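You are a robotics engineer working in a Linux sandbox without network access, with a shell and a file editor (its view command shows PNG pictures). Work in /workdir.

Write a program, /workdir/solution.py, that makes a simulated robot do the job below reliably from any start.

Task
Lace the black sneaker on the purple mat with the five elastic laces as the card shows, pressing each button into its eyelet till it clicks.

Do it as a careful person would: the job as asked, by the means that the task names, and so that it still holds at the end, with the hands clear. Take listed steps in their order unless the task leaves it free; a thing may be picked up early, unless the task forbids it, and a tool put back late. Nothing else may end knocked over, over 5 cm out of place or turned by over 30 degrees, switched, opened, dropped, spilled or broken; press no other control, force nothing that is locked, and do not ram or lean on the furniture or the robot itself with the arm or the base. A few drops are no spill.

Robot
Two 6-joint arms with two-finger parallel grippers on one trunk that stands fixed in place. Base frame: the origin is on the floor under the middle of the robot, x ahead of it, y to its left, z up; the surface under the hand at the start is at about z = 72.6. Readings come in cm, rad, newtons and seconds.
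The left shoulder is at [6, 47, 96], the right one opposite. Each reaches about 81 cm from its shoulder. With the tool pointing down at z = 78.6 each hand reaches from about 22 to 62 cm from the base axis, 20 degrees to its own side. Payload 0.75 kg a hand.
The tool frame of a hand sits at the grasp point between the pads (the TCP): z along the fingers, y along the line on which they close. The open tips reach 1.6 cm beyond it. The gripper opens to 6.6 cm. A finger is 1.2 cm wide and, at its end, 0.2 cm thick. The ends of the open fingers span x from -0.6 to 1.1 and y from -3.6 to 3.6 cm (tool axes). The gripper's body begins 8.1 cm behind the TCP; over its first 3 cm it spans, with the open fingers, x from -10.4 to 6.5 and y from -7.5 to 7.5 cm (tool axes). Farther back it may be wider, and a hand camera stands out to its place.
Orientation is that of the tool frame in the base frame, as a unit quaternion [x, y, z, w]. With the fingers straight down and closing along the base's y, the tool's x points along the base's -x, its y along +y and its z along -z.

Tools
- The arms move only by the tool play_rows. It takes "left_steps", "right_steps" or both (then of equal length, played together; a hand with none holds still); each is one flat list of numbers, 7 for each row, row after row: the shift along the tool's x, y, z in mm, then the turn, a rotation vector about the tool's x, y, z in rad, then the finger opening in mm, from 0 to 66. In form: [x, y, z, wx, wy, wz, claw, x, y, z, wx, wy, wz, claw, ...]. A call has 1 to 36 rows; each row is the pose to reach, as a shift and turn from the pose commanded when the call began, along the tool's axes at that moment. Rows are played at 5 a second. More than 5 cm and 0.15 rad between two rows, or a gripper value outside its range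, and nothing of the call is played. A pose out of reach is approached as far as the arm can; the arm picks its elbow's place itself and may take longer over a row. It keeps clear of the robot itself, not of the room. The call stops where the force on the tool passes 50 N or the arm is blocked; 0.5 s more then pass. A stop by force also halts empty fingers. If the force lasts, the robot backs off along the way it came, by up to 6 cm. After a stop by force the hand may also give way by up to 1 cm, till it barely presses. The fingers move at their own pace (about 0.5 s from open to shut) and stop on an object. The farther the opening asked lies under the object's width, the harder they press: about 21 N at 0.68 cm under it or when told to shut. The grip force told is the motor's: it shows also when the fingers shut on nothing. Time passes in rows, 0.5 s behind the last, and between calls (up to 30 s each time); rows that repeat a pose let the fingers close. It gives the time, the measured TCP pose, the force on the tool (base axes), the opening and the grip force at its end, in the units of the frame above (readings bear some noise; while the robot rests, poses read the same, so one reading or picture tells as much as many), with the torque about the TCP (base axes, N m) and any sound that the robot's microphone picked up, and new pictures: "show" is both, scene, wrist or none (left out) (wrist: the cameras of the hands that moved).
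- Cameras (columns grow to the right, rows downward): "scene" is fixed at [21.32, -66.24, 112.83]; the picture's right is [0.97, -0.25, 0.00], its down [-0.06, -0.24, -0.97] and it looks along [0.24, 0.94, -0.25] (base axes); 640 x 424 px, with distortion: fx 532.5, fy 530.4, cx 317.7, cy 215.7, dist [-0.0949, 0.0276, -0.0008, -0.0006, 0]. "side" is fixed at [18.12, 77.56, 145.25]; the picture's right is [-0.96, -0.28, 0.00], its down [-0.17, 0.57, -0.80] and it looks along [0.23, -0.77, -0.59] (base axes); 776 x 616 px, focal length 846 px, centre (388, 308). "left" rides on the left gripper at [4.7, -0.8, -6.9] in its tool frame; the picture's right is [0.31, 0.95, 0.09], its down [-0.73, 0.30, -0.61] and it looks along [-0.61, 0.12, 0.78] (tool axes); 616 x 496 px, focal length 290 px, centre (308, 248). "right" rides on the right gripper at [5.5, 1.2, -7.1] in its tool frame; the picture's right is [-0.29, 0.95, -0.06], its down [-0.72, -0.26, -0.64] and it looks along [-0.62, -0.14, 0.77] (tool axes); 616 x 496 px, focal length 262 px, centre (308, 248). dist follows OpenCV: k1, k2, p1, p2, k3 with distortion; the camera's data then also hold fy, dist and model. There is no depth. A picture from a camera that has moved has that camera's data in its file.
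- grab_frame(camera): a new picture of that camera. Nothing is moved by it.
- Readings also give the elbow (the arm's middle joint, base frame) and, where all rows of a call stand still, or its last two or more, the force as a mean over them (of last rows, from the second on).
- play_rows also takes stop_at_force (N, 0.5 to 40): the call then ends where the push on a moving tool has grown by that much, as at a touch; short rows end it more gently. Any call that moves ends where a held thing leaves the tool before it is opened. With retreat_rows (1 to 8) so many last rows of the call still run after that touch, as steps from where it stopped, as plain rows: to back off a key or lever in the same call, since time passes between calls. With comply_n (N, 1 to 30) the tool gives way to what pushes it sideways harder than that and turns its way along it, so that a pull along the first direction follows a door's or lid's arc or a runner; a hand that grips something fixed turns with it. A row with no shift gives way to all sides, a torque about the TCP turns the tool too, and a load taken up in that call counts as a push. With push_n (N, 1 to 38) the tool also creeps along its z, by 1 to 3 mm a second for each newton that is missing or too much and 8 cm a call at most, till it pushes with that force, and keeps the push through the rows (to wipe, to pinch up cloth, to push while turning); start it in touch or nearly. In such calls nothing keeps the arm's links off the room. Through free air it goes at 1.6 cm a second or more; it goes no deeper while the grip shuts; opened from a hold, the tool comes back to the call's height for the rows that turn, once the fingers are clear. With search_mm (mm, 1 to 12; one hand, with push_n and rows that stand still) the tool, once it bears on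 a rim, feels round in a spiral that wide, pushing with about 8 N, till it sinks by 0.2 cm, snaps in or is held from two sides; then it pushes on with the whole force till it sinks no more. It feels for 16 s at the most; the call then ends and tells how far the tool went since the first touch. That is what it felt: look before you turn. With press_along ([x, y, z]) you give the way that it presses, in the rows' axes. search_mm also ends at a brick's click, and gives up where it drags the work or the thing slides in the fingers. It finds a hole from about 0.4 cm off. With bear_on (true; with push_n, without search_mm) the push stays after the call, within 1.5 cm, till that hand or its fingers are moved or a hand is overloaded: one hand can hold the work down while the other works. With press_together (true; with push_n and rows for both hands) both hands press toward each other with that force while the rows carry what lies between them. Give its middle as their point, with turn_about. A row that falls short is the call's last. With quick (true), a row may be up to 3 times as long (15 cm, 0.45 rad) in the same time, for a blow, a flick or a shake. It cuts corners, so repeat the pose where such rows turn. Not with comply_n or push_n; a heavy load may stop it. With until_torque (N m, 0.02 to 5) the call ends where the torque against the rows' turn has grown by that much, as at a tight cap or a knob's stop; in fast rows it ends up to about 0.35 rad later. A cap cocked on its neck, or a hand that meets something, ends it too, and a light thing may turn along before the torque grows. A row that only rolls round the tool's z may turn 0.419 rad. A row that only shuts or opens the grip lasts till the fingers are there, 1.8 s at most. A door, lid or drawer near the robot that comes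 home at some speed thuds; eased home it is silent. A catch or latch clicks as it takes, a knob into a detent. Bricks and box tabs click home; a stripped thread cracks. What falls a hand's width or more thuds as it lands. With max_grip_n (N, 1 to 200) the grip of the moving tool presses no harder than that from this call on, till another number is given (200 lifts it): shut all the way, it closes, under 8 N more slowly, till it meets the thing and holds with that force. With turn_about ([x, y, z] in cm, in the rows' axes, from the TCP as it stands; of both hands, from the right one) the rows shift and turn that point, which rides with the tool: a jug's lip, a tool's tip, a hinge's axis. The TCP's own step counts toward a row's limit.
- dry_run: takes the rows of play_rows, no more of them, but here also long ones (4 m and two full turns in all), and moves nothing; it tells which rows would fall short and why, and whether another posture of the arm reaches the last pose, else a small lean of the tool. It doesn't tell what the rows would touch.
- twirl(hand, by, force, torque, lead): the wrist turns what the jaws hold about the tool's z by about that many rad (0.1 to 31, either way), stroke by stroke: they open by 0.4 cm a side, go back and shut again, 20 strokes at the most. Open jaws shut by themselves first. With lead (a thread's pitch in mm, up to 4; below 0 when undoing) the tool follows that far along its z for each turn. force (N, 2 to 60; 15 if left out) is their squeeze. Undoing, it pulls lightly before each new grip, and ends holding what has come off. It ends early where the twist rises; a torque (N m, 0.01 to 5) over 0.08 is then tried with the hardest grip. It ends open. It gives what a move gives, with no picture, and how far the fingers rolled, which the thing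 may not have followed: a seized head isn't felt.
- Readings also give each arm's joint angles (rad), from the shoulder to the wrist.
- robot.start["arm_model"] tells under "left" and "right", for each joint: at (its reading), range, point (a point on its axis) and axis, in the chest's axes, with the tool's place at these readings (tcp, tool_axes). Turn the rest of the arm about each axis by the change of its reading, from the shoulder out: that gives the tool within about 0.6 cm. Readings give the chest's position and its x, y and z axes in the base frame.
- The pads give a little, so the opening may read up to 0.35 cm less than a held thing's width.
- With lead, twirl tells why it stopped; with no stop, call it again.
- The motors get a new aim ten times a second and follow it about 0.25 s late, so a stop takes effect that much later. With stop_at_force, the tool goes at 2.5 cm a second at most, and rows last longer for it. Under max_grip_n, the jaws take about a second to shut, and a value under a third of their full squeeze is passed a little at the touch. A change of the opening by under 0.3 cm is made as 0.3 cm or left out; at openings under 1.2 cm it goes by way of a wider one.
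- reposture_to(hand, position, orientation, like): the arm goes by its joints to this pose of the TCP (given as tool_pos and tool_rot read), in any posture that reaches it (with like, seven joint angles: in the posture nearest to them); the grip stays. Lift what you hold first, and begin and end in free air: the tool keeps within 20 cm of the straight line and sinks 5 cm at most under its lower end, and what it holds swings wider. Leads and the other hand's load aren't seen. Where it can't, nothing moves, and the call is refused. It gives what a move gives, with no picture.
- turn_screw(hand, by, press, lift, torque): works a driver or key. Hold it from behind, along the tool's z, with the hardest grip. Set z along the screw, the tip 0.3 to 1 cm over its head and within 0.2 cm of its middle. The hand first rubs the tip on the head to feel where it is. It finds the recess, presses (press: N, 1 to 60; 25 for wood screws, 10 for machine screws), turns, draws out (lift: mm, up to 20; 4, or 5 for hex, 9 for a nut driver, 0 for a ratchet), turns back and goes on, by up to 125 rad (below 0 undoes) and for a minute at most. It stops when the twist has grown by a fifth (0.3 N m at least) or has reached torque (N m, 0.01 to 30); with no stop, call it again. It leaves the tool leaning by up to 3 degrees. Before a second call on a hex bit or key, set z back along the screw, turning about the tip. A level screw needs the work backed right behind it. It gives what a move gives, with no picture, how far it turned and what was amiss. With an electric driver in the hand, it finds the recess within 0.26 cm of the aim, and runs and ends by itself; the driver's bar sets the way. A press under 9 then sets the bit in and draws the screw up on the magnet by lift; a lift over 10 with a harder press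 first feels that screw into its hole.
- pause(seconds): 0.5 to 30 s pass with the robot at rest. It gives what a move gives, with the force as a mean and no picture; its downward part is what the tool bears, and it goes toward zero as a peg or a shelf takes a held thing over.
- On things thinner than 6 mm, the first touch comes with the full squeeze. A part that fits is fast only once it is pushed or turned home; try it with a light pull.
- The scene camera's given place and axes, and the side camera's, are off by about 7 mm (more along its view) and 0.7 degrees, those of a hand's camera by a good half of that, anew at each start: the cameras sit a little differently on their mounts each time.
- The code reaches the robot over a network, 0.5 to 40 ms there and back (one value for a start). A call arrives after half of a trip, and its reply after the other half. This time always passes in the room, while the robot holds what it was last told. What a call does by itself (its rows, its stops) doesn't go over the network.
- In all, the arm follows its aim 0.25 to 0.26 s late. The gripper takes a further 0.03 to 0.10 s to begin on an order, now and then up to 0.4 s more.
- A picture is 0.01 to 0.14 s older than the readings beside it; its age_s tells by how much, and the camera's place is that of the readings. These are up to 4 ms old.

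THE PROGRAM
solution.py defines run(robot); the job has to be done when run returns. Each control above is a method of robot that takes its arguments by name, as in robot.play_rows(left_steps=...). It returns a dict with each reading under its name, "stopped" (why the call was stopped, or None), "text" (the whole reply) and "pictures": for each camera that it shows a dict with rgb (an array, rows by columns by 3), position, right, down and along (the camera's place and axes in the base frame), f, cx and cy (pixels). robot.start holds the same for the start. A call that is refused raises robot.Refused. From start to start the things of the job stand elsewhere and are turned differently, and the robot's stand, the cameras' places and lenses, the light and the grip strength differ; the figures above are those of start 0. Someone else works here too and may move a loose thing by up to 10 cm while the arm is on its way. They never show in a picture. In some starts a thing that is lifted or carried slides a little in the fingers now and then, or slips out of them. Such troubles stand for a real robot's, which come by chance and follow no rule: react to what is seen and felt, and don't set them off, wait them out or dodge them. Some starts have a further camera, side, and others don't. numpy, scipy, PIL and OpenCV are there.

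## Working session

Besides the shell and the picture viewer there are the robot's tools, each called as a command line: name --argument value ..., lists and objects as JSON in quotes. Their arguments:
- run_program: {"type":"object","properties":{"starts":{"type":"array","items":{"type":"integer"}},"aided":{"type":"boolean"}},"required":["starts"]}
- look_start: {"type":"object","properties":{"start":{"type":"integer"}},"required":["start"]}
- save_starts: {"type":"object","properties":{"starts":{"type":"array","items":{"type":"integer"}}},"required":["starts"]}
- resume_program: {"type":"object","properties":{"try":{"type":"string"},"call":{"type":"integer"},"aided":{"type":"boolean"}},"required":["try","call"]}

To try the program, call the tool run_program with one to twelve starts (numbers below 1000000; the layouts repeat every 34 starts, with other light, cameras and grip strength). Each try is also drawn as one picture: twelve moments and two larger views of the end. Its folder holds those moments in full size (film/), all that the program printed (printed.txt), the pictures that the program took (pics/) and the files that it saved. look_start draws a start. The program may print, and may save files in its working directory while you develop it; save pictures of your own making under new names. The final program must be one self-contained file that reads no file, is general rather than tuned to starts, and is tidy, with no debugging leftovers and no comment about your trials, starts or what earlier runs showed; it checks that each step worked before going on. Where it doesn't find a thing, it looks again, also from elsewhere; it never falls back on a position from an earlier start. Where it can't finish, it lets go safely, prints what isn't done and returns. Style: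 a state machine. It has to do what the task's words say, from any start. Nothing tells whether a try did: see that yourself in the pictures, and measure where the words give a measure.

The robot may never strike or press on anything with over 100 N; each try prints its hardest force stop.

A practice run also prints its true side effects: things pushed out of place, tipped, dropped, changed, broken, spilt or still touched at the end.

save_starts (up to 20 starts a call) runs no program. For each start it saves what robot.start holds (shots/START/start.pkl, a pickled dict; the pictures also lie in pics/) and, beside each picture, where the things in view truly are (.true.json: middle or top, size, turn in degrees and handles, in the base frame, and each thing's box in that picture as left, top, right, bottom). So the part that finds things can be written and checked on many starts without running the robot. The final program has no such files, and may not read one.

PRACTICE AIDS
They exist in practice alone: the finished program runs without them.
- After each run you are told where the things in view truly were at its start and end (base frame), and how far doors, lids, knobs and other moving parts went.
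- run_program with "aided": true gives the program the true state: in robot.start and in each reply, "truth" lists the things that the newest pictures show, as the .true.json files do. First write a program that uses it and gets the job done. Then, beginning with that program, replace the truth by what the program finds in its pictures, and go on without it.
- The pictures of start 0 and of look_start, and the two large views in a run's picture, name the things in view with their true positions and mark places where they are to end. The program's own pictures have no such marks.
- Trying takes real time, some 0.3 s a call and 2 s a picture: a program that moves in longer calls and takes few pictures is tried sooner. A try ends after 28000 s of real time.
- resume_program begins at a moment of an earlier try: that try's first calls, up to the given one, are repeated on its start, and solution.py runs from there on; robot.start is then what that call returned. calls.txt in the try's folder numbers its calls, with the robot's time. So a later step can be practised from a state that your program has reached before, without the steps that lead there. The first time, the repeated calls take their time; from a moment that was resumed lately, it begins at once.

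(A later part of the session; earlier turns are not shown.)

```bash
cd /workdir; ls; ls src tools runs; wc -l src/*; cat tools/mk.sh; git log --oneline | head
```

```text
old
pics
runs
shots
solution.py
src
start0
tools
view
runs:
003_start0
004_start0
005_start0
006_start11
006_start18
006_start4
006_start7
007_start1
007_start19
007_start2
007_start28
007_start29
007_start9
008_start9
009_start9
010_start9
011_start9
012_start11
012_start3
012_start4
013_start4
014_start4
015_start4
016_start2
016_start9

src:
10_geometry.py
20_arm.py
30_vision.py
40_find.py
50_postures.py
60_job.py

tools:
ba.py
base.py
data.py
dbg.py
det0.py
e1.py
e2.py
e3.py
e4.py
e5.py
e6.py
e7.py
e8.py
e9.py
fing.py
kin.py
lag.py
lib.py
mk.sh
mont.py
overview.py
plot.py
reach.py
rings.py
show.py
t1.py
t2.py
t3.py
t4.py
t5.py
t6.py
t7.py
t8.py
t_cal.py
t_col.py
t_find.py
t_path.py
t_plan.py
v.py
   93 src/10_geometry.py
  284 src/20_arm.py
  228 src/30_vision.py
  228 src/40_find.py
   92 src/50_postures.py
  282 src/60_job.py
 1207 total
#!/bin/bash
# build an experiment: sources + debugging aids + the experiment file
cd /workdir; cat src/[1-9]*.py tools/dbg.py $1 > solution.py; python3 -c "import ast;ast.parse(open('solution.py').read())"bash: git: command not found
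```

```bash
cd /workdir; cat src/10_geometry.py src/20_arm.py
```

```text
import copy
import itertools

import cv2
import numpy as np
from scipy.ndimage import map_coordinates
from scipy.spatial.transform import Rotation

UP = np.array([0.0, 0.0, 1.0])


# ---------------------------------------------------------------- geometry (cm, rad)

def unit(v):
    v = np.asarray(v, float)
    return v / np.linalg.norm(v, axis=-1, keepdims=True)


def spin(vector):
    return Rotation.from_rotvec(vector).as_matrix()


def spin_of(matrix):
    return Rotation.from_matrix(matrix).as_rotvec()


def about_z(angle):
    c, s = np.cos(angle), np.sin(angle)
    return np.array([[c, -s, 0], [s, c, 0], [0, 0, 1.0]])


def about_y(angle):
    c, s = np.cos(angle), np.sin(angle)
    return np.array([[c, 0, s], [0, 1.0, 0], [-s, 0, c]])


def frame(axes=None, origin=(0, 0, 0)):
    pose = np.eye(4)
    if axes is not None:
        pose[:3, :3] = axes
    pose[:3, 3] = origin
    return pose


def axes_along(z, x_near=None):
    """Axes whose z is given and whose x lies as near as it can to x_near."""
    z = unit(z)
    x = np.eye(3)[np.argmin(abs(z))] if x_near is None else np.asarray(x_near, float)
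    x = unit(x - z * (x @ z))
    return np.column_stack([x, np.cross(z, x), z])


def inverse(pose):
    return frame(pose[:3, :3].T, -pose[:3, :3].T @ pose[:3, 3])


def carry(pose, points):
    return np.asarray(points, float) @ pose[:3, :3].T + pose[:3, 3]


def carry_all(poses, points):
    return points @ poses[:, :3, :3].transpose(0, 2, 1) + poses[:, None, :3, 3]


def shifted(pose, shift):
    return frame(pose[:3, :3], pose[:3, 3] + shift)


def between(a, b, part):
    turn = spin(part * spin_of(a[:3, :3].T @ b[:3, :3]))
    return frame(a[:3, :3] @ turn, a[:3, 3] + part * (b[:3, 3] - a[:3, 3]))


def offset(a, b):
    """Shift and turn that lead from pose a to pose b, in the outer axes."""
    return np.r_[b[:3, 3] - a[:3, 3], spin_of(b[:3, :3] @ a[:3, :3].T)]


def angle_between(a, b):
    return np.arccos(np.clip(unit(a) @ unit(b), -1, 1))


def turn_onto(a, b):
    """The smallest turn that takes direction a to direction b."""
    axis = np.cross(unit(a), unit(b))
    return spin(axis / max(np.linalg.norm(axis), 1e-9) * angle_between(a, b))


def heading(azimuth, tilt):
    """A direction that leans by tilt from straight down, toward azimuth."""
    return np.array([np.sin(tilt) * np.cos(azimuth), np.sin(tilt) * np.sin(azimuth), -np.cos(tilt)])


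# ---------------------------------------------------------------- the arms

UPPER_ARM, ELBOW_BEND, FOREARM, HAND = 30.585, 0.1960, 30.0, 19.97
JOINT_LOW = np.array([-3.0, -1.78, 0.10, -2.98, -1.78, -2.98])
JOINT_HIGH = np.array([3.0, 1.20, 3.05, 2.98, 2.14, 2.98])
STIFFNESS = np.array([260, 245, 300, 100, 110, 60]) * 100.0
LAG_DOUBT = np.array([1, 8, 4, 2.5, 2, 2, 1.5, 5, 3, 2.5, 3.5, 1]) / 1000

# In the tool frame: where the fingertips hold a thing, and balls (x, y, z, radius) that cover the shut hand.
NIP = np.array([0.33, 0.0, 1.24])
BALLS = np.array([[0.4, 0, 0.7, 1.2], [0.2, 0, -1.5, 2.0], [0, 1.3, -4, 2.0], [0, -1.3, -4, 2.0], [0, 2.6, -6.8, 2.4],
                  [0, -2.6, -6.8, 2.4], [1.2, 3.5, -9.3, 2.6], [1.2, -3.5, -9.3, 2.6], [-1.2, 3.5, -9.3, 2.6],
                  [-1.2, -3.5, -9.3, 2.6], [0, 0, -10, 3.5], [0, 0, -14, 3.5], [0, 0, -19, 4.0], [-8.6, 0, -11.7, 3.1],
                  [-5, 0, -12, 2.5], [5.6, 0, -8.2, 2.0]])


class Chain:
    """Kinematics of one arm. Its six joints are counted so that both arms turn the same way."""

    def __init__(self, shoulder, mirrored):
        self.shoulder = np.array(shoulder, float)
        self.signs = np.array([-1, 1, 1, -1, 1, -1]) if mirrored else np.ones(6)

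    def from_reading(self, angles):
        return np.delete(np.array(angles, float), 2) * self.signs

    def to_reading(self, q):
        return [float(a) for a in np.insert(q * self.signs, 2, 0.0)]

    def forward(self, q):
        waist = about_z(q[0])
        fore = waist @ about_y(q[1] + q[2])
        wrist = self.shoulder + UPPER_ARM * (waist @ about_y(q[1] + ELBOW_BEND))[:, 2] + FOREARM * fore[:, 2]
        axes = fore @ about_z(q[3]) @ about_y(q[4]) @ about_z(q[5])
        return frame(axes, wrist + HAND * axes[:, 2])

    def jacobian(self, q):
        here = self.forward(q)
        return np.column_stack([offset(here, self.forward(q + 1e-5 * e)) / 1e-5 for e in np.eye(6)])

    def place_wrist(self, wrist):
        """The first three joints for a place of the wrist; None beyond reach."""
        w = wrist - self.shoulder
        cosine = (w @ w - UPPER_ARM ** 2 - FOREARM ** 2) / (2 * UPPER_ARM * FOREARM)
        if abs(cosine) > 1:
            return None
        fold = np.arccos(cosine)
        lean = np.arctan2(np.hypot(w[0], w[1]), w[2]) - np.arctan2(FOREARM * np.sin(fold), UPPER_ARM + FOREARM * cosine)
        return np.array([np.arctan2(w[1], w[0]), lean - ELBOW_BEND, fold + ELBOW_BEND])

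    def postures(self, pose):
        """The joint angles within their ranges that give this pose."""
        arm = self.place_wrist(pose[:3, 3] - HAND * pose[:3, 2])
        if arm is None:
            return []
        m = (about_z(arm[0]) @ about_y(arm[1] + arm[2])).T @ pose[:3, :3]
        found = []
        for s in (1, -1):
            q = np.r_[arm, np.arctan2(s * m[1, 2], s * m[0, 2]), s * np.arccos(np.clip(m[2, 2], -1, 1)),
                      np.arctan2(s * m[2, 1], -s * m[2, 0])]
            if np.all(q > JOINT_LOW) and np.all(q < JOINT_HIGH):
                found.append(q)
        return found

    def follow(self, q, pose, point=(0, 0, 0), stiff=0.3):
        """Joints near q that put a point of the tool where it is in pose, and its axes about so."""
        grip = frame(None, point)
        weight = np.array([1, 1, 1, 6, 6, 6.0])
        start = q
        for _ in range(8):
            here = self.forward(q)
            jac = self.jacobian(q)
            jac[:3] += np.cross(jac[3:].T, here[:3, :3] @ np.asarray(point, float)).T
            a = np.vstack([weight[:, None] * jac, stiff * np.eye(6)])
            b = np.r_[weight * offset(here @ grip, pose @ grip), stiff * (start - q)]
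            step = np.linalg.lstsq(a, b, rcond=None)[0]
            q = np.clip(q + step * min(1.0, 0.3 / max(abs(step).max(), 1e-9)), JOINT_LOW, JOINT_HIGH)
            if abs(step).max() < 2e-4:
                break
        return q


class Hand:
    """What is known of one arm: its readings, its last command, its camera and its load."""

    def __init__(self, name, start):
        self.name, self.side = name, 1 if name == 'left' else -1
        shoulder = np.array(start['chest position']) + start['arm_model'][name]['point'][1]
        self.chain = Chain(shoulder, name == 'left')
        self.read(start)
        self.command = self.pose
        self.opening = min(6.6, self.gap)
        self.lag_fix, self.lag_doubt = np.zeros(12), np.diag(LAG_DOUBT ** 2)
        self.camera_fix = np.eye(4)
        self.view = None
        self.held = None
        self.shoe = None

    def read(self, reply):
        name = self.name
        if name + '_tool_pos' in reply:
            self.pose = frame(Rotation.from_quat(reply[name + '_tool_rot']).as_matrix(), reply[name + '_tool_pos'])
            self.q = self.chain.from_reading(reply[name + '_joint angles'])
            self.gap = reply[name + '_finger_gap']
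            self.force = np.array(reply[name + '_contact_force'])

    def holds(self):
        return self.opening == 0 and 0.7 < self.gap < 1.5

    def lag(self, q, way):
        """How far each joint rests behind its command; way is from -1 (it falls) to 1 (it rises)."""
        load = np.sin(q[1] + ELBOW_BEND) + 0.6 * np.sin(q[1] + q[2])
        middle = np.array([0, -0.005 - 0.03 * max(load - 1, -0.15), 0.001, 0, 0, 0])
        half = np.array([0.0025, 0.004 + 0.012 * load, 0.008, 0.0035, 0.0045, 0.002])
        return middle + self.lag_fix[:6] + way * (half + self.lag_fix[6:])

    def commands(self, path):
        """The joint commands that make the arm go along path in spite of its friction."""
        steps = np.diff([self.q, *path], axis=0)
        ways = np.clip(steps / 0.002, -1, 1)
        return [q + self.lag(q, way) for q, way in zip(path, ways)], ways[-1]

    def jacobian_at(self, point):
        jac = self.chain.jacobian(self.q)
        jac[:3] += np.cross(jac[3:].T, self.pose[:3, :3] @ np.asarray(point, float)).T
        return jac

    def step(self, shift, point, turn=(0, 0, 0)):
        """The joint step for a small shift of a point of the tool, mostly by the joints that stick least."""
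        weight = np.array([1, 1, 1, 3, 3, 3.0])
        a = np.vstack([weight[:, None] * self.jacobian_at(point), np.diag([2, 3, 3, 1, 1, 1.0])])
        return np.linalg.lstsq(a, np.r_[weight * np.r_[shift, turn], np.zeros(6)], rcond=None)[0]

    def flex(self, force, point):
        """How far the commands must lie beyond the joints for a point of the tool to press with this force."""
        return self.jacobian_at(point)[:3].T @ force / STIFFNESS

    def learn_lag(self, before, goal, way):
        """After a free move, fit the lag to what the joints did (a Kalman filter)."""
        change = min(1.0, 0.02 + 1.2 * np.linalg.norm((goal - before)[1:3]) + 0.3 * np.linalg.norm((goal - before)[3:]))
        self.lag_doubt += change * (0.5 * np.diag(LAG_DOUBT ** 2) - 0.5 * self.lag_doubt)
        jac = self.chain.jacobian(self.q)
        moved = abs(self.q - before) > 0.0025
        driven = moved | (abs(way) == 1)
        effect = jac @ np.hstack([np.diag(driven * 1.0), np.diag(way * driven)])
        noise = np.diag([0.035 ** 2] * 3 + [0.004 ** 2] * 3) + (jac * np.where(driven, 0, 0.0015 ** 2)) @ jac.T
        gain = self.lag_doubt @ effect.T @ np.linalg.inv(effect @ self.lag_doubt @ effect.T + noise)
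        self.lag_fix += gain @ jac @ np.clip(goal - self.q, -0.02, 0.02)
        self.lag_doubt -= gain @ effect @ self.lag_doubt


class Setback(Exception):
    """A step did not end as planned."""


class Rig:
    """Both arms, moved along paths of joint angles."""

    def __init__(self, robot):
        self.robot = robot
        self.left, self.right = Hand('left', robot.start), Hand('right', robot.start)
        self.hands = (self.left, self.right)
        self.clicks = 0
        self.take(robot.start)

    def other(self, hand):
        return self.right if hand is self.left else self.left

    def take(self, reply):
        self.clicks += any(word in str(reply.get('heard')) for word in ('snap', 'click'))
        for hand in self.hands:
            hand.read(reply)
            picture = (reply.get('pictures') or {}).get(hand.name)
            if picture is not None:
                hand.view = View(picture, hand)
        return reply

    def look(self, hand):
        self.take(self.robot.grab_frame(camera=hand.name))
        return hand.view

    def play(self, poses, look):
        """One call: commanded poses, row by row, for each hand in poses."""
        steps, before = {}, {hand: hand.q for hand in poses}
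        for hand, rows in poses.items():
            rows = [inverse(hand.command) @ pose for pose in rows]
            steps[hand.name + '_steps'] = [float(x) for p in rows for x in (*10 * p[:3, 3], *spin_of(p[:3, :3]), 10 * hand.opening)]
        reply = self.take(self.robot.play_rows(**steps, show='wrist' if look else 'none'))
        for hand, rows in poses.items():
            way = np.sign(hand.q - before[hand])
            hand.command = hand.chain.forward(hand.q + hand.lag(hand.q, way)) if reply['stopped'] else rows[-1]
        if reply['stopped']:
            raise Setback(f'a move was stopped ({reply["stopped"]})')

    def move(self, paths, rest=1, look=False, free=True, flex=0.0):
        """Take the hands along their paths, which are equally long. free: they touch nothing."""
        before = {hand: hand.q for hand in paths}
        rows, ways = {}, {}
        for hand, path in paths.items():
            commands, ways[hand] = hand.commands(path)
            rows[hand] = [hand.command] + [hand.chain.forward(q + flex) for q in commands]
        fine = {hand: [] for hand in paths}
        for k in range(len(next(iter(paths.values())))):
            gaps = np.array([offset(r[k], r[k + 1]) for r in rows.values()])
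            parts = 1 + int(max(np.linalg.norm(gaps[:, :3], axis=1).max() / 4.5, np.linalg.norm(gaps[:, 3:], axis=1).max() / 0.14))
            for hand, r in rows.items():
                fine[hand] += [between(r[k], r[k + 1], (i + 1) / parts) for i in range(parts)]
        for r in fine.values():
            r += [r[-1]] * rest
        count = len(next(iter(fine.values())))
        for first in range(0, count, 36):
            self.play({hand: r[first:first + 36] for hand, r in fine.items()}, look and first + 36 >= count)
        for hand, path in paths.items():
            if free:
                hand.learn_lag(before[hand], path[-1], ways[hand])

    def go(self, hand, *poses, pace=2.0, **options):
        """Go along straight lines through poses, pace cm a row."""
        q, here, path = hand.q, hand.pose, []
        for pose in poses:
            gap = offset(here, pose)
            count = 1 + int(max(np.linalg.norm(gap[:3]) / pace, np.linalg.norm(gap[3:]) / 0.1))
            for k in range(count):
                q = hand.chain.follow(q, between(here, pose, (k + 1) / count), NIP)
                path.append(q)
            here = pose
        self.move({hand: path}, **options)

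    def swing(self, hand, goal, **options):
        """Go to a posture by the joints, with the fingertips on a straight line."""
        self.move({hand: swing_path(hand.chain, hand.q, goal)}, **options)

    def swing_both(self, goals, **options):
        """Both hands go to their postures; the distance between their fingertips changes evenly."""
        count = max(rows_for(hand.chain, hand.q, goals[hand]) for hand in self.hands)
        part = np.linspace(0, 1, count + 1)[1:, None]
        (a0, a1), (b0, b1) = [(nip_of(hand.chain, hand.q), nip_of(hand.chain, goals[hand])) for hand in self.hands]
        middle = ((1 - part) * (a0 + b0) + part * (a1 + b1)) / 2
        span = (1 - part) * np.linalg.norm(a0 - b0) + part * np.linalg.norm(a1 - b1)
        half = span / 2 * unit((1 - part) * unit(a0 - b0) + part * unit(a1 - b1))
        self.move({hand: swing_path(hand.chain, hand.q, goals[hand], track)
                   for hand, track in zip(self.hands, (middle + half, middle - half))}, **options)

    def nudge(self, hand, goal, point=NIP, **options):
        """A short exact move that puts a point of the tool where it is at the tool pose goal."""
        shift = carry(goal, point) - carry(hand.pose, point)
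        step = hand.step(shift, point, offset(hand.pose, goal)[3:])
        count = 1 + int(np.linalg.norm(shift) / 0.6)
        self.move({hand: [hand.q + step * (k + 1) / count for k in range(count)]}, **options)

    def grip(self, hand, opening, look=False):
        """Open or shut the fingers, with the joints unstrained so that they stay where they are."""
        hand.opening = opening
        self.move({hand: [hand.q]}, rest=4, look=look, free=False)


def nip_of(chain, q):
    return carry(chain.forward(q), NIP)


def rows_for(chain, start, goal):
    return 1 + int(max(np.linalg.norm(nip_of(chain, goal) - nip_of(chain, start)) / 2.5, abs(goal - start)[3:].sum() / 0.16))


def swing_path(chain, start, goal, track=None):
    """Joints that turn the wrist evenly from start to goal while the fingertips go straight, or along track."""
    if track is None:
        track = np.linspace(nip_of(chain, start), nip_of(chain, goal), rows_for(chain, start, goal) + 1)[1:]
    ease = np.array([1, 1, 1, 0.3, 0.3, 0])
    path = []
    for k, place in enumerate(track):
        q = start + (k + 1) / len(track) * (goal - start)
        for _ in range(4):
            jac = chain.jacobian(q)[:3] * ease
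            q = q + ease * (jac.T @ np.linalg.solve(jac @ jac.T + 2 * np.eye(3), place - nip_of(chain, q)))
            q = np.clip(q, JOINT_LOW, JOINT_HIGH)
        path.append(q)
    return path


def room_between(a, b):
    """The free space between two hands at these tool poses."""
    apart = np.linalg.norm(carry(a, BALLS[:, :3])[:, None] - carry(b, BALLS[:, :3]), axis=-1)
    return (apart - BALLS[:, 3] - BALLS[:, 3, None]).min()
```

```bash
cd /workdir; cat src/30_vision.py src/40_find.py
```

```text
# ---------------------------------------------------------------- shapes

def turned(profile, count=24):
    """Points of a body that is round about z, from (radius, height) pairs."""
    a = np.linspace(0, 2 * np.pi, count, endpoint=False)
    return np.array([[r * np.cos(t), r * np.sin(t), z] for r, z in profile for t in a])


def finger_corners(gap, side, length):
    """The wedge at a finger's end, in the tool frame."""
    return np.array([[x, side * (gap / 2 + y), TIP_Z - back] for back in (0, length)
                     for x in (-0.08 - 0.36 * back, 0.91 + 0.20 * back) for y in (0.097 * back, 0.16 + 0.44 * back)])


TIP_X, TIP_Z = 0.415, 1.48

# A button's frame sits in the middle of its head; z points along the stud.
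HEAD_RADIUS, HEAD_HALF, STUD_LENGTH = 0.55, 0.6, 0.7
STUD_END = np.array([0, 0, HEAD_HALF + STUD_LENGTH])
STUD = turned([(0.21, 0.6), (0.21, 1.17), (0.11, 1.3)], 16)
HEAD = turned([(0.36, -0.60), (0.49, -0.545), (0.55, -0.41), (0.55, 0.6)], 32)

# Middles and outward axes of the eyelets' faces: the left row from the toe up, then the right row.
# The shoe's frame has x toward the heel and z up.
EYELETS = np.array([[-5.447, 2.115, 1.998], [-3.605, 2.312, 2.538], [-1.673, 2.427, 3.146], [0.160, 2.479, 3.701],
                    [2.157, 2.587, 4.135], [-5.411, -1.896, 1.979], [-3.475, -2.086, 2.544], [-1.692, -2.200, 3.077],
                    [0.133, -2.250, 3.585], [2.127, -2.314, 4.024]])
EYELET_AXES = unit([[-0.180, 0.136, 0.974], [-0.176, 0.192, 0.965], [-0.153, 0.296, 0.943], [-0.128, 0.445, 0.886],
                    [-0.110, 0.553, 0.826], [-0.157, -0.175, 0.972], [-0.147, -0.258, 0.955], [-0.118, -0.376, 0.919],
                    [-0.086, -0.553, 0.828], [-0.104, -0.645, 0.757]])
HOLE = turned([(0.265, HEAD_HALF)])

# The block's frame lies in the middle of its buttons' heads, with x along its row of slots and z up.
SLOTS = 3.5 * np.arange(-2, 3)
SPAN = {'white': 4.2, 'orange': 5.1, 'blue': 5.43}

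# Mixes of red, green and blue in which a button is brighter than whatever lies around it.
TINTS = {'blue': [-1.0, 0.7, 0.3], 'orange': [1.0, -1.2, -0.2]}


# ---------------------------------------------------------------- pictures

def behind(eye, points, middle, radius):
    """Which points a ball hides from the eye."""
    along = unit(points - eye) @ (middle - eye)
    return (along > 0) & (along < np.linalg.norm(points - eye, axis=-1)) & (np.sum((middle - eye) ** 2) - along ** 2 < radius ** 2)


class View:
    """A hand camera's picture, placed by the arm's readings."""

    def __init__(self, picture, hand):
        self.rgb = picture['rgb']
        self.f, self.centre = picture['f'], np.array([picture['cx'], picture['cy']])
        self.gap = hand.gap
        axes = Rotation.from_matrix(np.column_stack([picture['right'], picture['down'], picture['along']])).as_matrix()
        self.mount = inverse(hand.pose) @ frame(axes, picture['position'])
        self.layers, self.screens = {}, []
        self.place(hand.pose, hand.camera_fix)

    def place(self, tool, camera_fix):
        self.tool, self.camera_fix = tool, camera_fix
        self.pose = tool @ camera_fix @ self.mount
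        self.eye = self.pose[:3, 3]
        return self

    def in_hand(self, camera_fix=None):
        """The same picture, placed in the tool's frame."""
        return copy.copy(self).place(np.eye(4), self.camera_fix if camera_fix is None else camera_fix)

    def layer(self, name):
        if name not in self.layers:
            rgb = self.rgb.astype(np.float32)
            if name in TINTS:
                image = rgb @ np.float32(TINTS[name])
            elif name in (0, 1, 2):
                image = rgb[..., name]
            else:
                image = rgb.min(axis=2) if name == 'white' else -rgb.max(axis=2) if name == 'dark' else -rgb.mean(axis=2)
            self.layers[name] = cv2.GaussianBlur(image, (0, 0), 0.7)
        return self.layers[name]

    def depth(self, points):
        return (np.asarray(points) - self.eye) @ self.pose[:3, 2]

    def project(self, points):
        p = (np.asarray(points) - self.eye) @ self.pose[:3, :3]
        return p[..., :2] / np.maximum(p[..., 2:], 0.5) * self.f + self.centre

    def ray(self, uv):
        uv = (np.asarray(uv, float) - self.centre) / self.f
        return unit(np.concatenate([uv, np.ones_like(uv[..., :1])], axis=-1) @ self.pose[:3, :3].T)

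    def at_height(self, uv, z):
        ray = self.ray(uv)
        return self.eye + ray * ((z - self.eye[2]) / np.minimum(ray[..., 2], -0.05))[..., None]

    def sample(self, name, uv, outside=None):
        mode = {'mode': 'nearest'} if outside is None else {'cval': outside}
        return map_coordinates(self.layer(name), [uv[..., 1], uv[..., 0]], order=1, **mode)

    def fall(self, name, inner, outer):
        """By how much a layer falls from inner to outer; 'any' counts every change of colour."""
        if name == 'any':
            return np.sqrt(sum(self.fall(channel, inner, outer) ** 2 for channel in range(3)) / 2)
        return self.sample(name, inner) - self.sample(name, outer)

    def inside(self, points, margin=3):
        uv = self.project(points)
        size = np.array(self.rgb.shape[1::-1])
        return (self.depth(points) > 2) & np.all((uv > margin) & (uv < size - 1 - margin), axis=-1)

    def clear(self, points, margin=0.06):
        """Which points are in the picture and not behind the hand's own fingers or the screens (balls in the tool frame)."""
        back = inverse(self.tool)
        eye, ends = carry(back, self.eye), carry(back, points)
        seen = self.inside(points)
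        for side in (-1, 1):
            walls = np.array([[0, 0, 1], [1, 0, 0.20], [-1, 0, 0.36], [0, -side, -0.097], [0, side, 0.44]])
            limits = walls @ [0, side * self.gap / 2, TIP_Z] + np.array([0, 0.91, 0.08, 0, 0.16]) + margin
            rate = (ends - eye) @ walls.T
            part = (limits - walls @ eye) / np.where(abs(rate) < 1e-9, 1e-9, rate)
            enter = np.where(rate < 0, part, 0).max(axis=-1)
            leave = np.where(rate >= 0, part, 1).min(axis=-1)
            seen &= enter >= np.minimum(leave, 1)
        for middle, radius in self.screens:
            seen &= ~behind(eye, ends, middle, radius)
        return seen

    def outline(self, points, spacing=2.5):
        """Points along the outline of a convex body, and the outward directions there in the picture."""
        uv = self.project(points)
        hull = cv2.convexHull(uv.astype(np.float32), returnPoints=False).ravel()
        hull = np.r_[hull, hull[0]]
        edges = np.diff(uv[hull], axis=0)
        run = np.r_[0, np.cumsum(np.linalg.norm(edges, axis=1) + 1e-9)]
        count = int(np.clip(run[-1] / spacing, 12, 160))
        at = (np.arange(count) + 0.5) / count * run[-1]
        k = np.searchsorted(run, at) - 1
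        part = ((at - run[k]) / np.diff(run)[k])[:, None]
        depth = self.depth(points)[:, None]
        part = part * depth[hull[k]] / (part * depth[hull[k]] + (1 - part) * depth[hull[k + 1]])
        rim = points[hull[k]] + part * (points[hull[k + 1]] - points[hull[k]])
        normals = unit(edges[k][:, ::-1] * [1, -1] + 1e-9)
        return rim, normals * np.sign(((self.project(rim) - uv.mean(axis=0)) * normals).sum(axis=1))[:, None]

    def edges(self, name, uv, normals, reach):
        """Along each normal, where the layer falls most steeply, and by how much."""
        along = np.arange(-reach - 1, reach + 1.01, 0.25)
        line = uv[:, None] + along[:, None] * normals[:, None]
        fall = self.fall(name, line[:, :-8], line[:, 8:])
        best = fall.argmax(axis=1)
        k = np.clip(best, 1, fall.shape[1] - 2)
        a, b, c = (fall[np.arange(len(uv)), k + i] for i in (-1, 0, 1))
        place = along[k + 4] + 0.125 * np.clip((a - c) / np.minimum(a - 2 * b + c, -1e-6), -1, 1)
        return place, np.where(best == k, b, 0.0)


class Fit:
    """A pose fitted to outlines, with its information matrix and how well each part was seen."""

    def __init__(self, pose, information, support, counts):
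        self.pose, self.information, self.support, self.counts = pose, information, support, counts


def fit_outlines(parts, guess, sigma, reaches, expected=None, mask=None):
    """Move a rigid body till its outlines lie on the edges in the pictures.

    parts: (view, layer, points of a convex part in the body's frame); sigma: how far the body may
    lie from expected, along and about its own axes; mask(view, points): which points can be seen.
    """
    pose, expected = guess, guess if expected is None else expected
    prior = np.diag(1 / np.asarray(sigma, float) ** 2)
    for reach in reaches:
        information, support, counts = prior.copy(), [], []
        error = inverse(pose) @ expected
        pull = prior @ np.r_[error[:3, 3], spin_of(error[:3, :3])]
        for view, layer, points in parts:
            rim, normals = view.outline(carry(pose, points))
            seen = view.clear(rim) if mask is None else mask(view, rim)
            rim, normals = rim[seen], normals[seen]
            counts.append(len(rim))
            if len(rim) < 4:
                support.append(0.0)
                continue
            uv = view.project(rim)
            place, fall = view.edges(layer, uv, normals, reach)
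            good = fall > max(4.0, 0.25 * np.percentile(fall, 75))
            weight = good / (1 + (place / (0.3 * reach)) ** 2) / 0.6 ** 2
            support.append(float(np.mean(good & (abs(place) < 1.0))))
            slope = np.column_stack([((view.project(rim + 0.01 * axis) - uv) * normals).sum(axis=1) / 0.01
                                     for axis in pose[:3, :3].T])
            jac = np.hstack([slope, np.cross(carry(inverse(pose), rim), slope)])
            information += (jac.T * weight) @ jac
            pull += (jac.T * weight) @ place
        step = np.linalg.solve(information, pull)
        pose = pose @ frame(spin(step[3:]), step[:3])
    return Fit(pose, information, np.array(support), np.array(counts))


def find_camera_fix(views):
    """From pictures of the open fingers: how the camera truly sits on the hand, and how well that fits."""
    views = [view.in_hand(np.eye(4)) for view in views]
    eye = views[0].eye
    start = frame(None, eye)
    parts = [(view, 'dark', finger_corners(view.gap, side, 3.2) - eye) for view in views for side in (-1, 1)]
    axes = axes_along([TIP_X, 0, TIP_Z] - eye)
    ticks = np.arange(-1.3, 1.31, 0.1)
    across = np.array(list(itertools.product(ticks, ticks))) @ axes[:, :2].T
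    found = []
    for depth in np.arange(-2.0, 2.01, 0.2):
        total = np.zeros(len(across))
        for view, layer, points in parts:
            rim, normals = view.outline(points + eye + depth * axes[:, 2], 5.0)
            keep = rim[:, 2] - depth * axes[2, 2] > TIP_Z - 2.4
            uv = view.project(rim[keep] + across[:, None])
            fall = view.fall(layer, uv - 2.5 * normals[keep], uv + 2.5 * normals[keep])
            total += np.tanh(fall / 50).mean(axis=1)
        found.append((total.max(), shifted(start, depth * axes[:, 2] + across[total.argmax()])))
    fits = []
    for _, pose in sorted(found, key=lambda f: -f[0])[:6]:
        def near_tip(view, points, lift=pose[2, 3] - eye[2]):
            return view.inside(points) & (points[..., 2] - lift > TIP_Z - 2.4)
        fits.append(fit_outlines(parts, pose, [0.6] * 3 + [0.007] * 3, (4, 3, 2, 2, 2), start, near_tip))
    fit = max(fits, key=lambda f: f.support.mean())
    return inverse(fit.pose @ inverse(start)), min(fit.support[0::2].max(), fit.support[1::2].max())


# ---------------------------------------------------------------- finding things

# How a band on the block differs from the wood beside it, in log red, green and blue.
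BAND_ON_WOOD = {'white': [0.07, 0.27, 0.55], 'orange': [0.02, -0.33, -0.9], 'blue': [-1.05, -0.3, 0.45]}


def search_block(view, middle, radius, slots, azimuths, cell=0.175):
    """Where the block lies around middle: its frame, the match from 0 to 1 and the colour in each slot.

    slots: for each slot the colours that it may hold, with None for an empty one.
    """
    ticks = np.arange(-radius - 10, radius + 10, cell)
    ground = middle + np.stack(np.meshgrid(ticks, ticks, [0.0]), axis=-1)[:, :, 0]
    uv = view.project(ground).astype(np.float32)
    plan = cv2.remap(np.log(view.rgb.astype(np.float32) + 12), uv[..., 0], uv[..., 1], cv2.INTER_LINEAR)
    plan[~view.clear(ground)] = 0
    bright = np.log(np.percentile(view.rgb[..., 0], 90) + 12)
    length, flank, half = round(4.2 / cell), round(1.4 / cell), (len(ticks) - 1) / 2
    within = np.hypot(ticks, ticks[:, None]) < radius
    best = (-1.0, None, None)
    for azimuth in azimuths:
        turn = cv2.getRotationMatrix2D((half, half), np.degrees(azimuth), 1)
        strips = cv2.blur(cv2.warpAffine(plan, turn, plan.shape[:2]), (2, length))
        red, green, blue = np.moveaxis(strips, -1, 0)
        not_wood = (4 * np.maximum(0.3 - (red - blue), 0) + 4 * np.maximum(0.1 - (green - blue), 0)
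                    + 2 * np.maximum(bright - 0.6 - red, 0))
        match = {}
        for colour in set().union(*slots):
            sides = []
            for way in (flank, -flank):
                change = strips - np.roll(strips, way, axis=1)
                if colour is None:
                    value = 0.45 - np.linalg.norm(change, axis=-1)
                else:
                    sign = np.float32(BAND_ON_WOOD[colour])
                    part = change @ sign / (sign @ sign)
                    value = np.minimum(part, 1) - np.linalg.norm(change - part[..., None] * sign, axis=-1) / np.linalg.norm(sign)
                sides.append(value - np.roll(not_wood, way, axis=1))
            match[colour] = cv2.blur(cv2.dilate(np.maximum(np.minimum(*sides), 0), np.ones((1, 5))), (3, 1))
        values = [np.array([np.roll(match[c], -round(x / cell), axis=1) for c in colours]) for x, colours in zip(SLOTS, slots)]
        total = sum(v.max(axis=0) for v in values) * within / len(slots)
        row, column = np.unravel_index(total.argmax(), total.shape)
        if total[row, column] > best[0]:
            spot = middle + np.r_[(cv2.invertAffineTransform(turn) @ [column, row, 1] - half) * cell, 0]
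            best = (total[row, column], frame(about_z(azimuth), spot),
                    [colours[v[:, row, column].argmax()] for v, colours in zip(values, slots)])
    return best[1], best[0], best[2]


def stand(slot, colour, end):
    """The frame of a button in the block, in the block's frame; end is 1 on the left and -1 on the right."""
    return frame(axes_along(-UP, [0, 1, 0]), [SLOTS[slot], end * SPAN[colour] / 2, 0])


def fit_block(views, guess, colours, taken, sigma, loose):
    """The pose of the block from the outlines of its buttons and holes; also which of them were seen well."""
    marks = [(view, slot, end) for view in views for slot in range(len(SLOTS)) for end in (1, -1)]
    parts = [(view, 'hole' if slot in taken else colours[slot], carry(stand(slot, colours[slot], end), HOLE if slot in taken else HEAD))
             for view, slot, end in marks]
    pose = guess
    if loose:
        pose = climb(outline_score(parts, pose, 0.25), pose, np.minimum(sigma, loose * np.array([1, 1, 1.5, 0.06, 0.06, 0.1])))
    fit = fit_outlines(parts, pose, sigma, (3, 3, 2, 2), guess)
    fit.seen = [(slot, end) for (view, slot, end), support in zip(marks, fit.support) if view is views[-1] and support > 0.5]
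    return fit


def climb(score, pose, sigma, rounds=5, count=400):
    """Search near pose for the best score, by ever closer random tries along and about its axes."""
    random = np.random.default_rng(0)
    sigma = np.asarray(sigma, float)
    mean, spread = np.zeros(6), sigma
    for _ in range(rounds):
        tries = mean + spread * random.standard_normal((count, 6))
        poses = np.tile(np.eye(4), (count, 1, 1))
        poses[:, :3, :3], poses[:, :3, 3] = spin(tries[:, 3:]), tries[:, :3]
        values = score(pose @ poses) - 0.004 * ((tries / sigma) ** 2).sum(axis=1)
        best = tries[np.argsort(-values)[:count // 20]]
        mean, spread = best.mean(axis=0), 1.2 * best.std(axis=0) + 0.03 * sigma
    return pose @ frame(spin(mean[3:]), mean[:3])


def outline_score(parts, pose, width, mask=None):
    """A function that tells for poses near pose how well the parts' outlines lie on edges."""
    rims = []
    for view, layer, points in parts:
        rim, normals = view.outline(carry(pose, points), 4.0)
        seen = view.clear(rim) if mask is None else mask(view, rim)
        pixels = max(1.2, width * view.f / view.depth(rim).mean())
        rims.append((view, layer, carry(inverse(pose), rim[seen]), pixels * normals[seen]))
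    count = max(1, sum(len(r[2]) for r in rims))

    def score(poses):
        total = np.zeros(len(poses))
        for view, layer, rim, outward in rims:
            uv = view.project(carry_all(poses, rim))
            total += np.tanh(view.fall(layer, uv - outward, uv + outward) / 60).sum(axis=1)
        return total / count
    return score


def find_rings(view):
    """Places in the picture of dark discs inside a bright rim."""
    grey = cv2.resize(view.rgb.min(axis=2), None, fx=2, fy=2, interpolation=cv2.INTER_CUBIC)
    grey = cv2.GaussianBlur(grey, (0, 0), 0.8)
    seen = []
    for level in np.geomspace(30, 230, 18):
        contours, tree = cv2.findContours((grey > level).astype(np.uint8), cv2.RETR_CCOMP, cv2.CHAIN_APPROX_NONE)
        for k, contour in enumerate(contours):
            if tree[0, k, 3] >= 0 and 8 <= len(contour) <= 200:
                m = cv2.moments(contour)
                box = np.sqrt(max(m['mu20'] * m['mu02'] - m['mu11'] ** 2, 0))
                if m['m00'] > 6 and m['m00'] ** 2 > 0.96 * 4 * np.pi * box > 5 * (m['mu20'] + m['mu02']):
                    seen.append([m['m10'] / m['m00'] / 2 - 0.25, m['m01'] / m['m00'] / 2 - 0.25])
    seen = np.reshape(seen, (-1, 2))
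    return seen[(np.linalg.norm(seen[:, None] - seen, axis=-1) < 1.2).sum(axis=1) >= 3]


def seat(k):
    """The frame of a button that sits in eyelet k, in the shoe's frame; its x points to the toe."""
    return frame(axes_along(-EYELET_AXES[k], [-1, 0, 0]), EYELETS[k] + HEAD_HALF * EYELET_AXES[k])


def shoe_marks(view, pose, laced):
    """The eyelets that face the camera and the buttons in the shoe, as (eyelet, layer, points)."""
    marks, eye = [], carry(inverse(pose), view.eye)
    for k in range(len(EYELETS)):
        facing = unit(eye - EYELETS[k]) @ EYELET_AXES[k]
        if k not in laced and any(behind(eye, EYELETS[k], seat(n)[:3, 3], 0.7) for n in laced):
            continue
        if k in laced and facing > 0:
            marks.append((k, laced[k], carry(seat(k), HEAD)))
        elif facing > 0.3:
            marks.append((k, 'hole', carry(seat(k), HOLE)))
    return marks


def search_shoe(view, guess, laced, reach, turn):
    """Poses of the shoe near guess at which its eyelets and buttons meet rings and colours."""
    scale = view.f / max(view.depth(carry(guess, EYELETS)).mean(), 8.0)
    free = np.full(view.rgb.shape[:2], 255, np.uint8)
    rings = np.round(find_rings(view)).astype(int).clip(0, np.array(free.shape[::-1]) - 1)
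    free[rings[:, 1], rings[:, 0]] = 0
    view.layers['ring'] = np.exp(-(cv2.distanceTransform(free, cv2.DIST_L2, 5) / (0.45 * scale)) ** 2)
    for colour in set(laced.values()):
        tinted = np.clip(view.layer(colour) / 25 - (4 if colour == 'white' else 0.6), 0, 1)
        view.layers['spot ' + colour] = (cv2.GaussianBlur(tinted, (0, 0), 0.3 * scale)
                                         - 0.7 * cv2.GaussianBlur(tinted, (0, 0), 1.0 * scale)) * 1.5
    spots = [('spot ' + laced[k], seat(k)[:3, 3]) if k in laced else ('ring', EYELETS[k]) for k in range(len(EYELETS))]

    def score(poses):
        return sum(view.sample(layer, view.project(carry_all(poses, point[None])), 0.0)[:, 0] for layer, point in spots) / len(spots)

    ticks = np.arange(-reach, reach + 0.01, 0.45)
    shifts = np.array(list(itertools.product(ticks, ticks, (-1.0, 0, 1.0) if reach > 3 else (0,))))
    middle = frame(None, EYELETS.mean(axis=0))
    found = []
    for angle in np.arange(-turn, turn + 0.001, 0.1):
        poses = np.tile(guess @ middle @ frame(about_z(angle)) @ inverse(middle), (len(shifts), 1, 1))
        poses[:, :3, 3] += shifts
        values = score(poses)
        found += [(values[k], poses[k]) for k in np.argsort(-values)[:12]]
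    picks = []
    for _, pose in sorted(found, key=lambda f: -f[0]):
        apart = [np.linalg.norm(view.project(carry(pose, EYELETS)) - view.project(carry(p, EYELETS)), axis=1).mean() for p in picks]
        if len(picks) < 4 and min(apart, default=np.inf) > scale:
            picks.append(pose)
    return [climb(lambda poses: score(poses @ inverse(middle)), pose @ middle, [0.4, 0.4, 0.8, 0.03, 0.03, 0.05]) @ inverse(middle)
            for pose in picks]


def fit_shoe(views, guess, laced, sigma, loose=0.15):
    """The pose of the shoe from the outlines of its eyelets and buttons; also which of them were seen well."""
    middle = frame(None, EYELETS.mean(axis=0))
    marks = [(view, *mark) for view in views for mark in shoe_marks(view, guess, laced)]
    parts = [(view, layer, points - middle[:3, 3]) for view, _, layer, points in marks]
    pose = guess @ middle
    if loose:
        pose = climb(outline_score(parts, pose, 0.12), pose, np.minimum(sigma, loose * np.array([1, 1, 1.5, 0.1, 0.1, 0.1])))
    fit = fit_outlines(parts, pose, sigma, (2.5, 2, 1.5, 1.5), guess @ middle)
    fit.pose = fit.pose @ inverse(middle)
    fit.seen = sorted({k for (view, k, _, _), support in zip(marks, fit.support) if view is views[-1] and support > 0.6})
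    fit.missed = sorted({k for (_, k, _, _), support, count in zip(marks, fit.support, fit.counts) if count >= 10 and support < 0.35})
    return fit


def find_shoe(view, guess, laced, reach, turn):
    fits = [fit_shoe([view], pose, laced, [1, 1, 1, 0.06, 0.06, 0.1]) for pose in search_shoe(view, guess, laced, reach, turn)]
    return max(fits, key=lambda fit: fit.support.sum())


def scan(view, score, pose, reach, step, depths):
    """The best pose among shifts of pose across and along the line of sight."""
    axes = axes_along(pose[:3, 3] - view.eye)
    ticks = np.arange(-reach, reach + 0.001, step)
    shifts = np.array(list(itertools.product(ticks, ticks, depths)))
    poses = np.tile(pose, (len(shifts), 1, 1))
    poses[:, :3, 3] += shifts @ axes.T
    return poses[np.argmax(score(poses) - 0.05 * (shifts[:, :2] ** 2).sum(axis=1) / reach ** 2)]


def fit_hanging(view, colour, guess, reach):
    """The pose of a button that hangs on its band with the stud up."""
    parts = [(view, 'any' if colour == 'white' else colour, HEAD)]
    pose = scan(view, outline_score(parts, guess, 0.2), guess, reach, 0.12, reach * np.array([-0.5, 0, 0.5]))
    return fit_outlines(parts, pose, [1, 1, 1, 0.05, 0.05, 0.01], (4, 3, 2, 2, 1.5))


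def fit_held(view, colour, guess, slide):
    """The pose in the tool frame of a button between the fingers, which may have slid so far from guess."""
    view = view.in_hand()
    view.gap, view.screens = 2 * HEAD_RADIUS, []
    parts = [(view, 'any' if colour == 'white' else colour, HEAD)]
    across = unit(np.cross(guess[:3, 3] - view.eye, [0, 1, 0]))
    shifts = np.arange(-slide, slide + 0.001, 0.03)
    poses = np.array([shifted(guess, shift * across) for shift in shifts])
    pose = poses[np.argmax(outline_score(parts, guess, 0.07)(poses) - 0.12 * abs(shifts))]
    head = cv2.convexHull(view.project(carry(pose, 1.12 * HEAD)).astype(np.float32))

    def in_sight(view, points):
        seen = view.clear(points)
        if np.linalg.norm(carry(inverse(pose), points)[:, :2], axis=1).mean() < 0.38:
            seen &= [cv2.pointPolygonTest(head, (float(u), float(v)), False) < 0 for u, v in view.project(points)]
        return seen

    return fit_outlines(parts + [(view, 'any', STUD)], pose, [0.06, 0.06, 0.06, 0.01, 0.06, 0.01], (2.5, 2, 1.5, 1.5), mask=in_sight)
```

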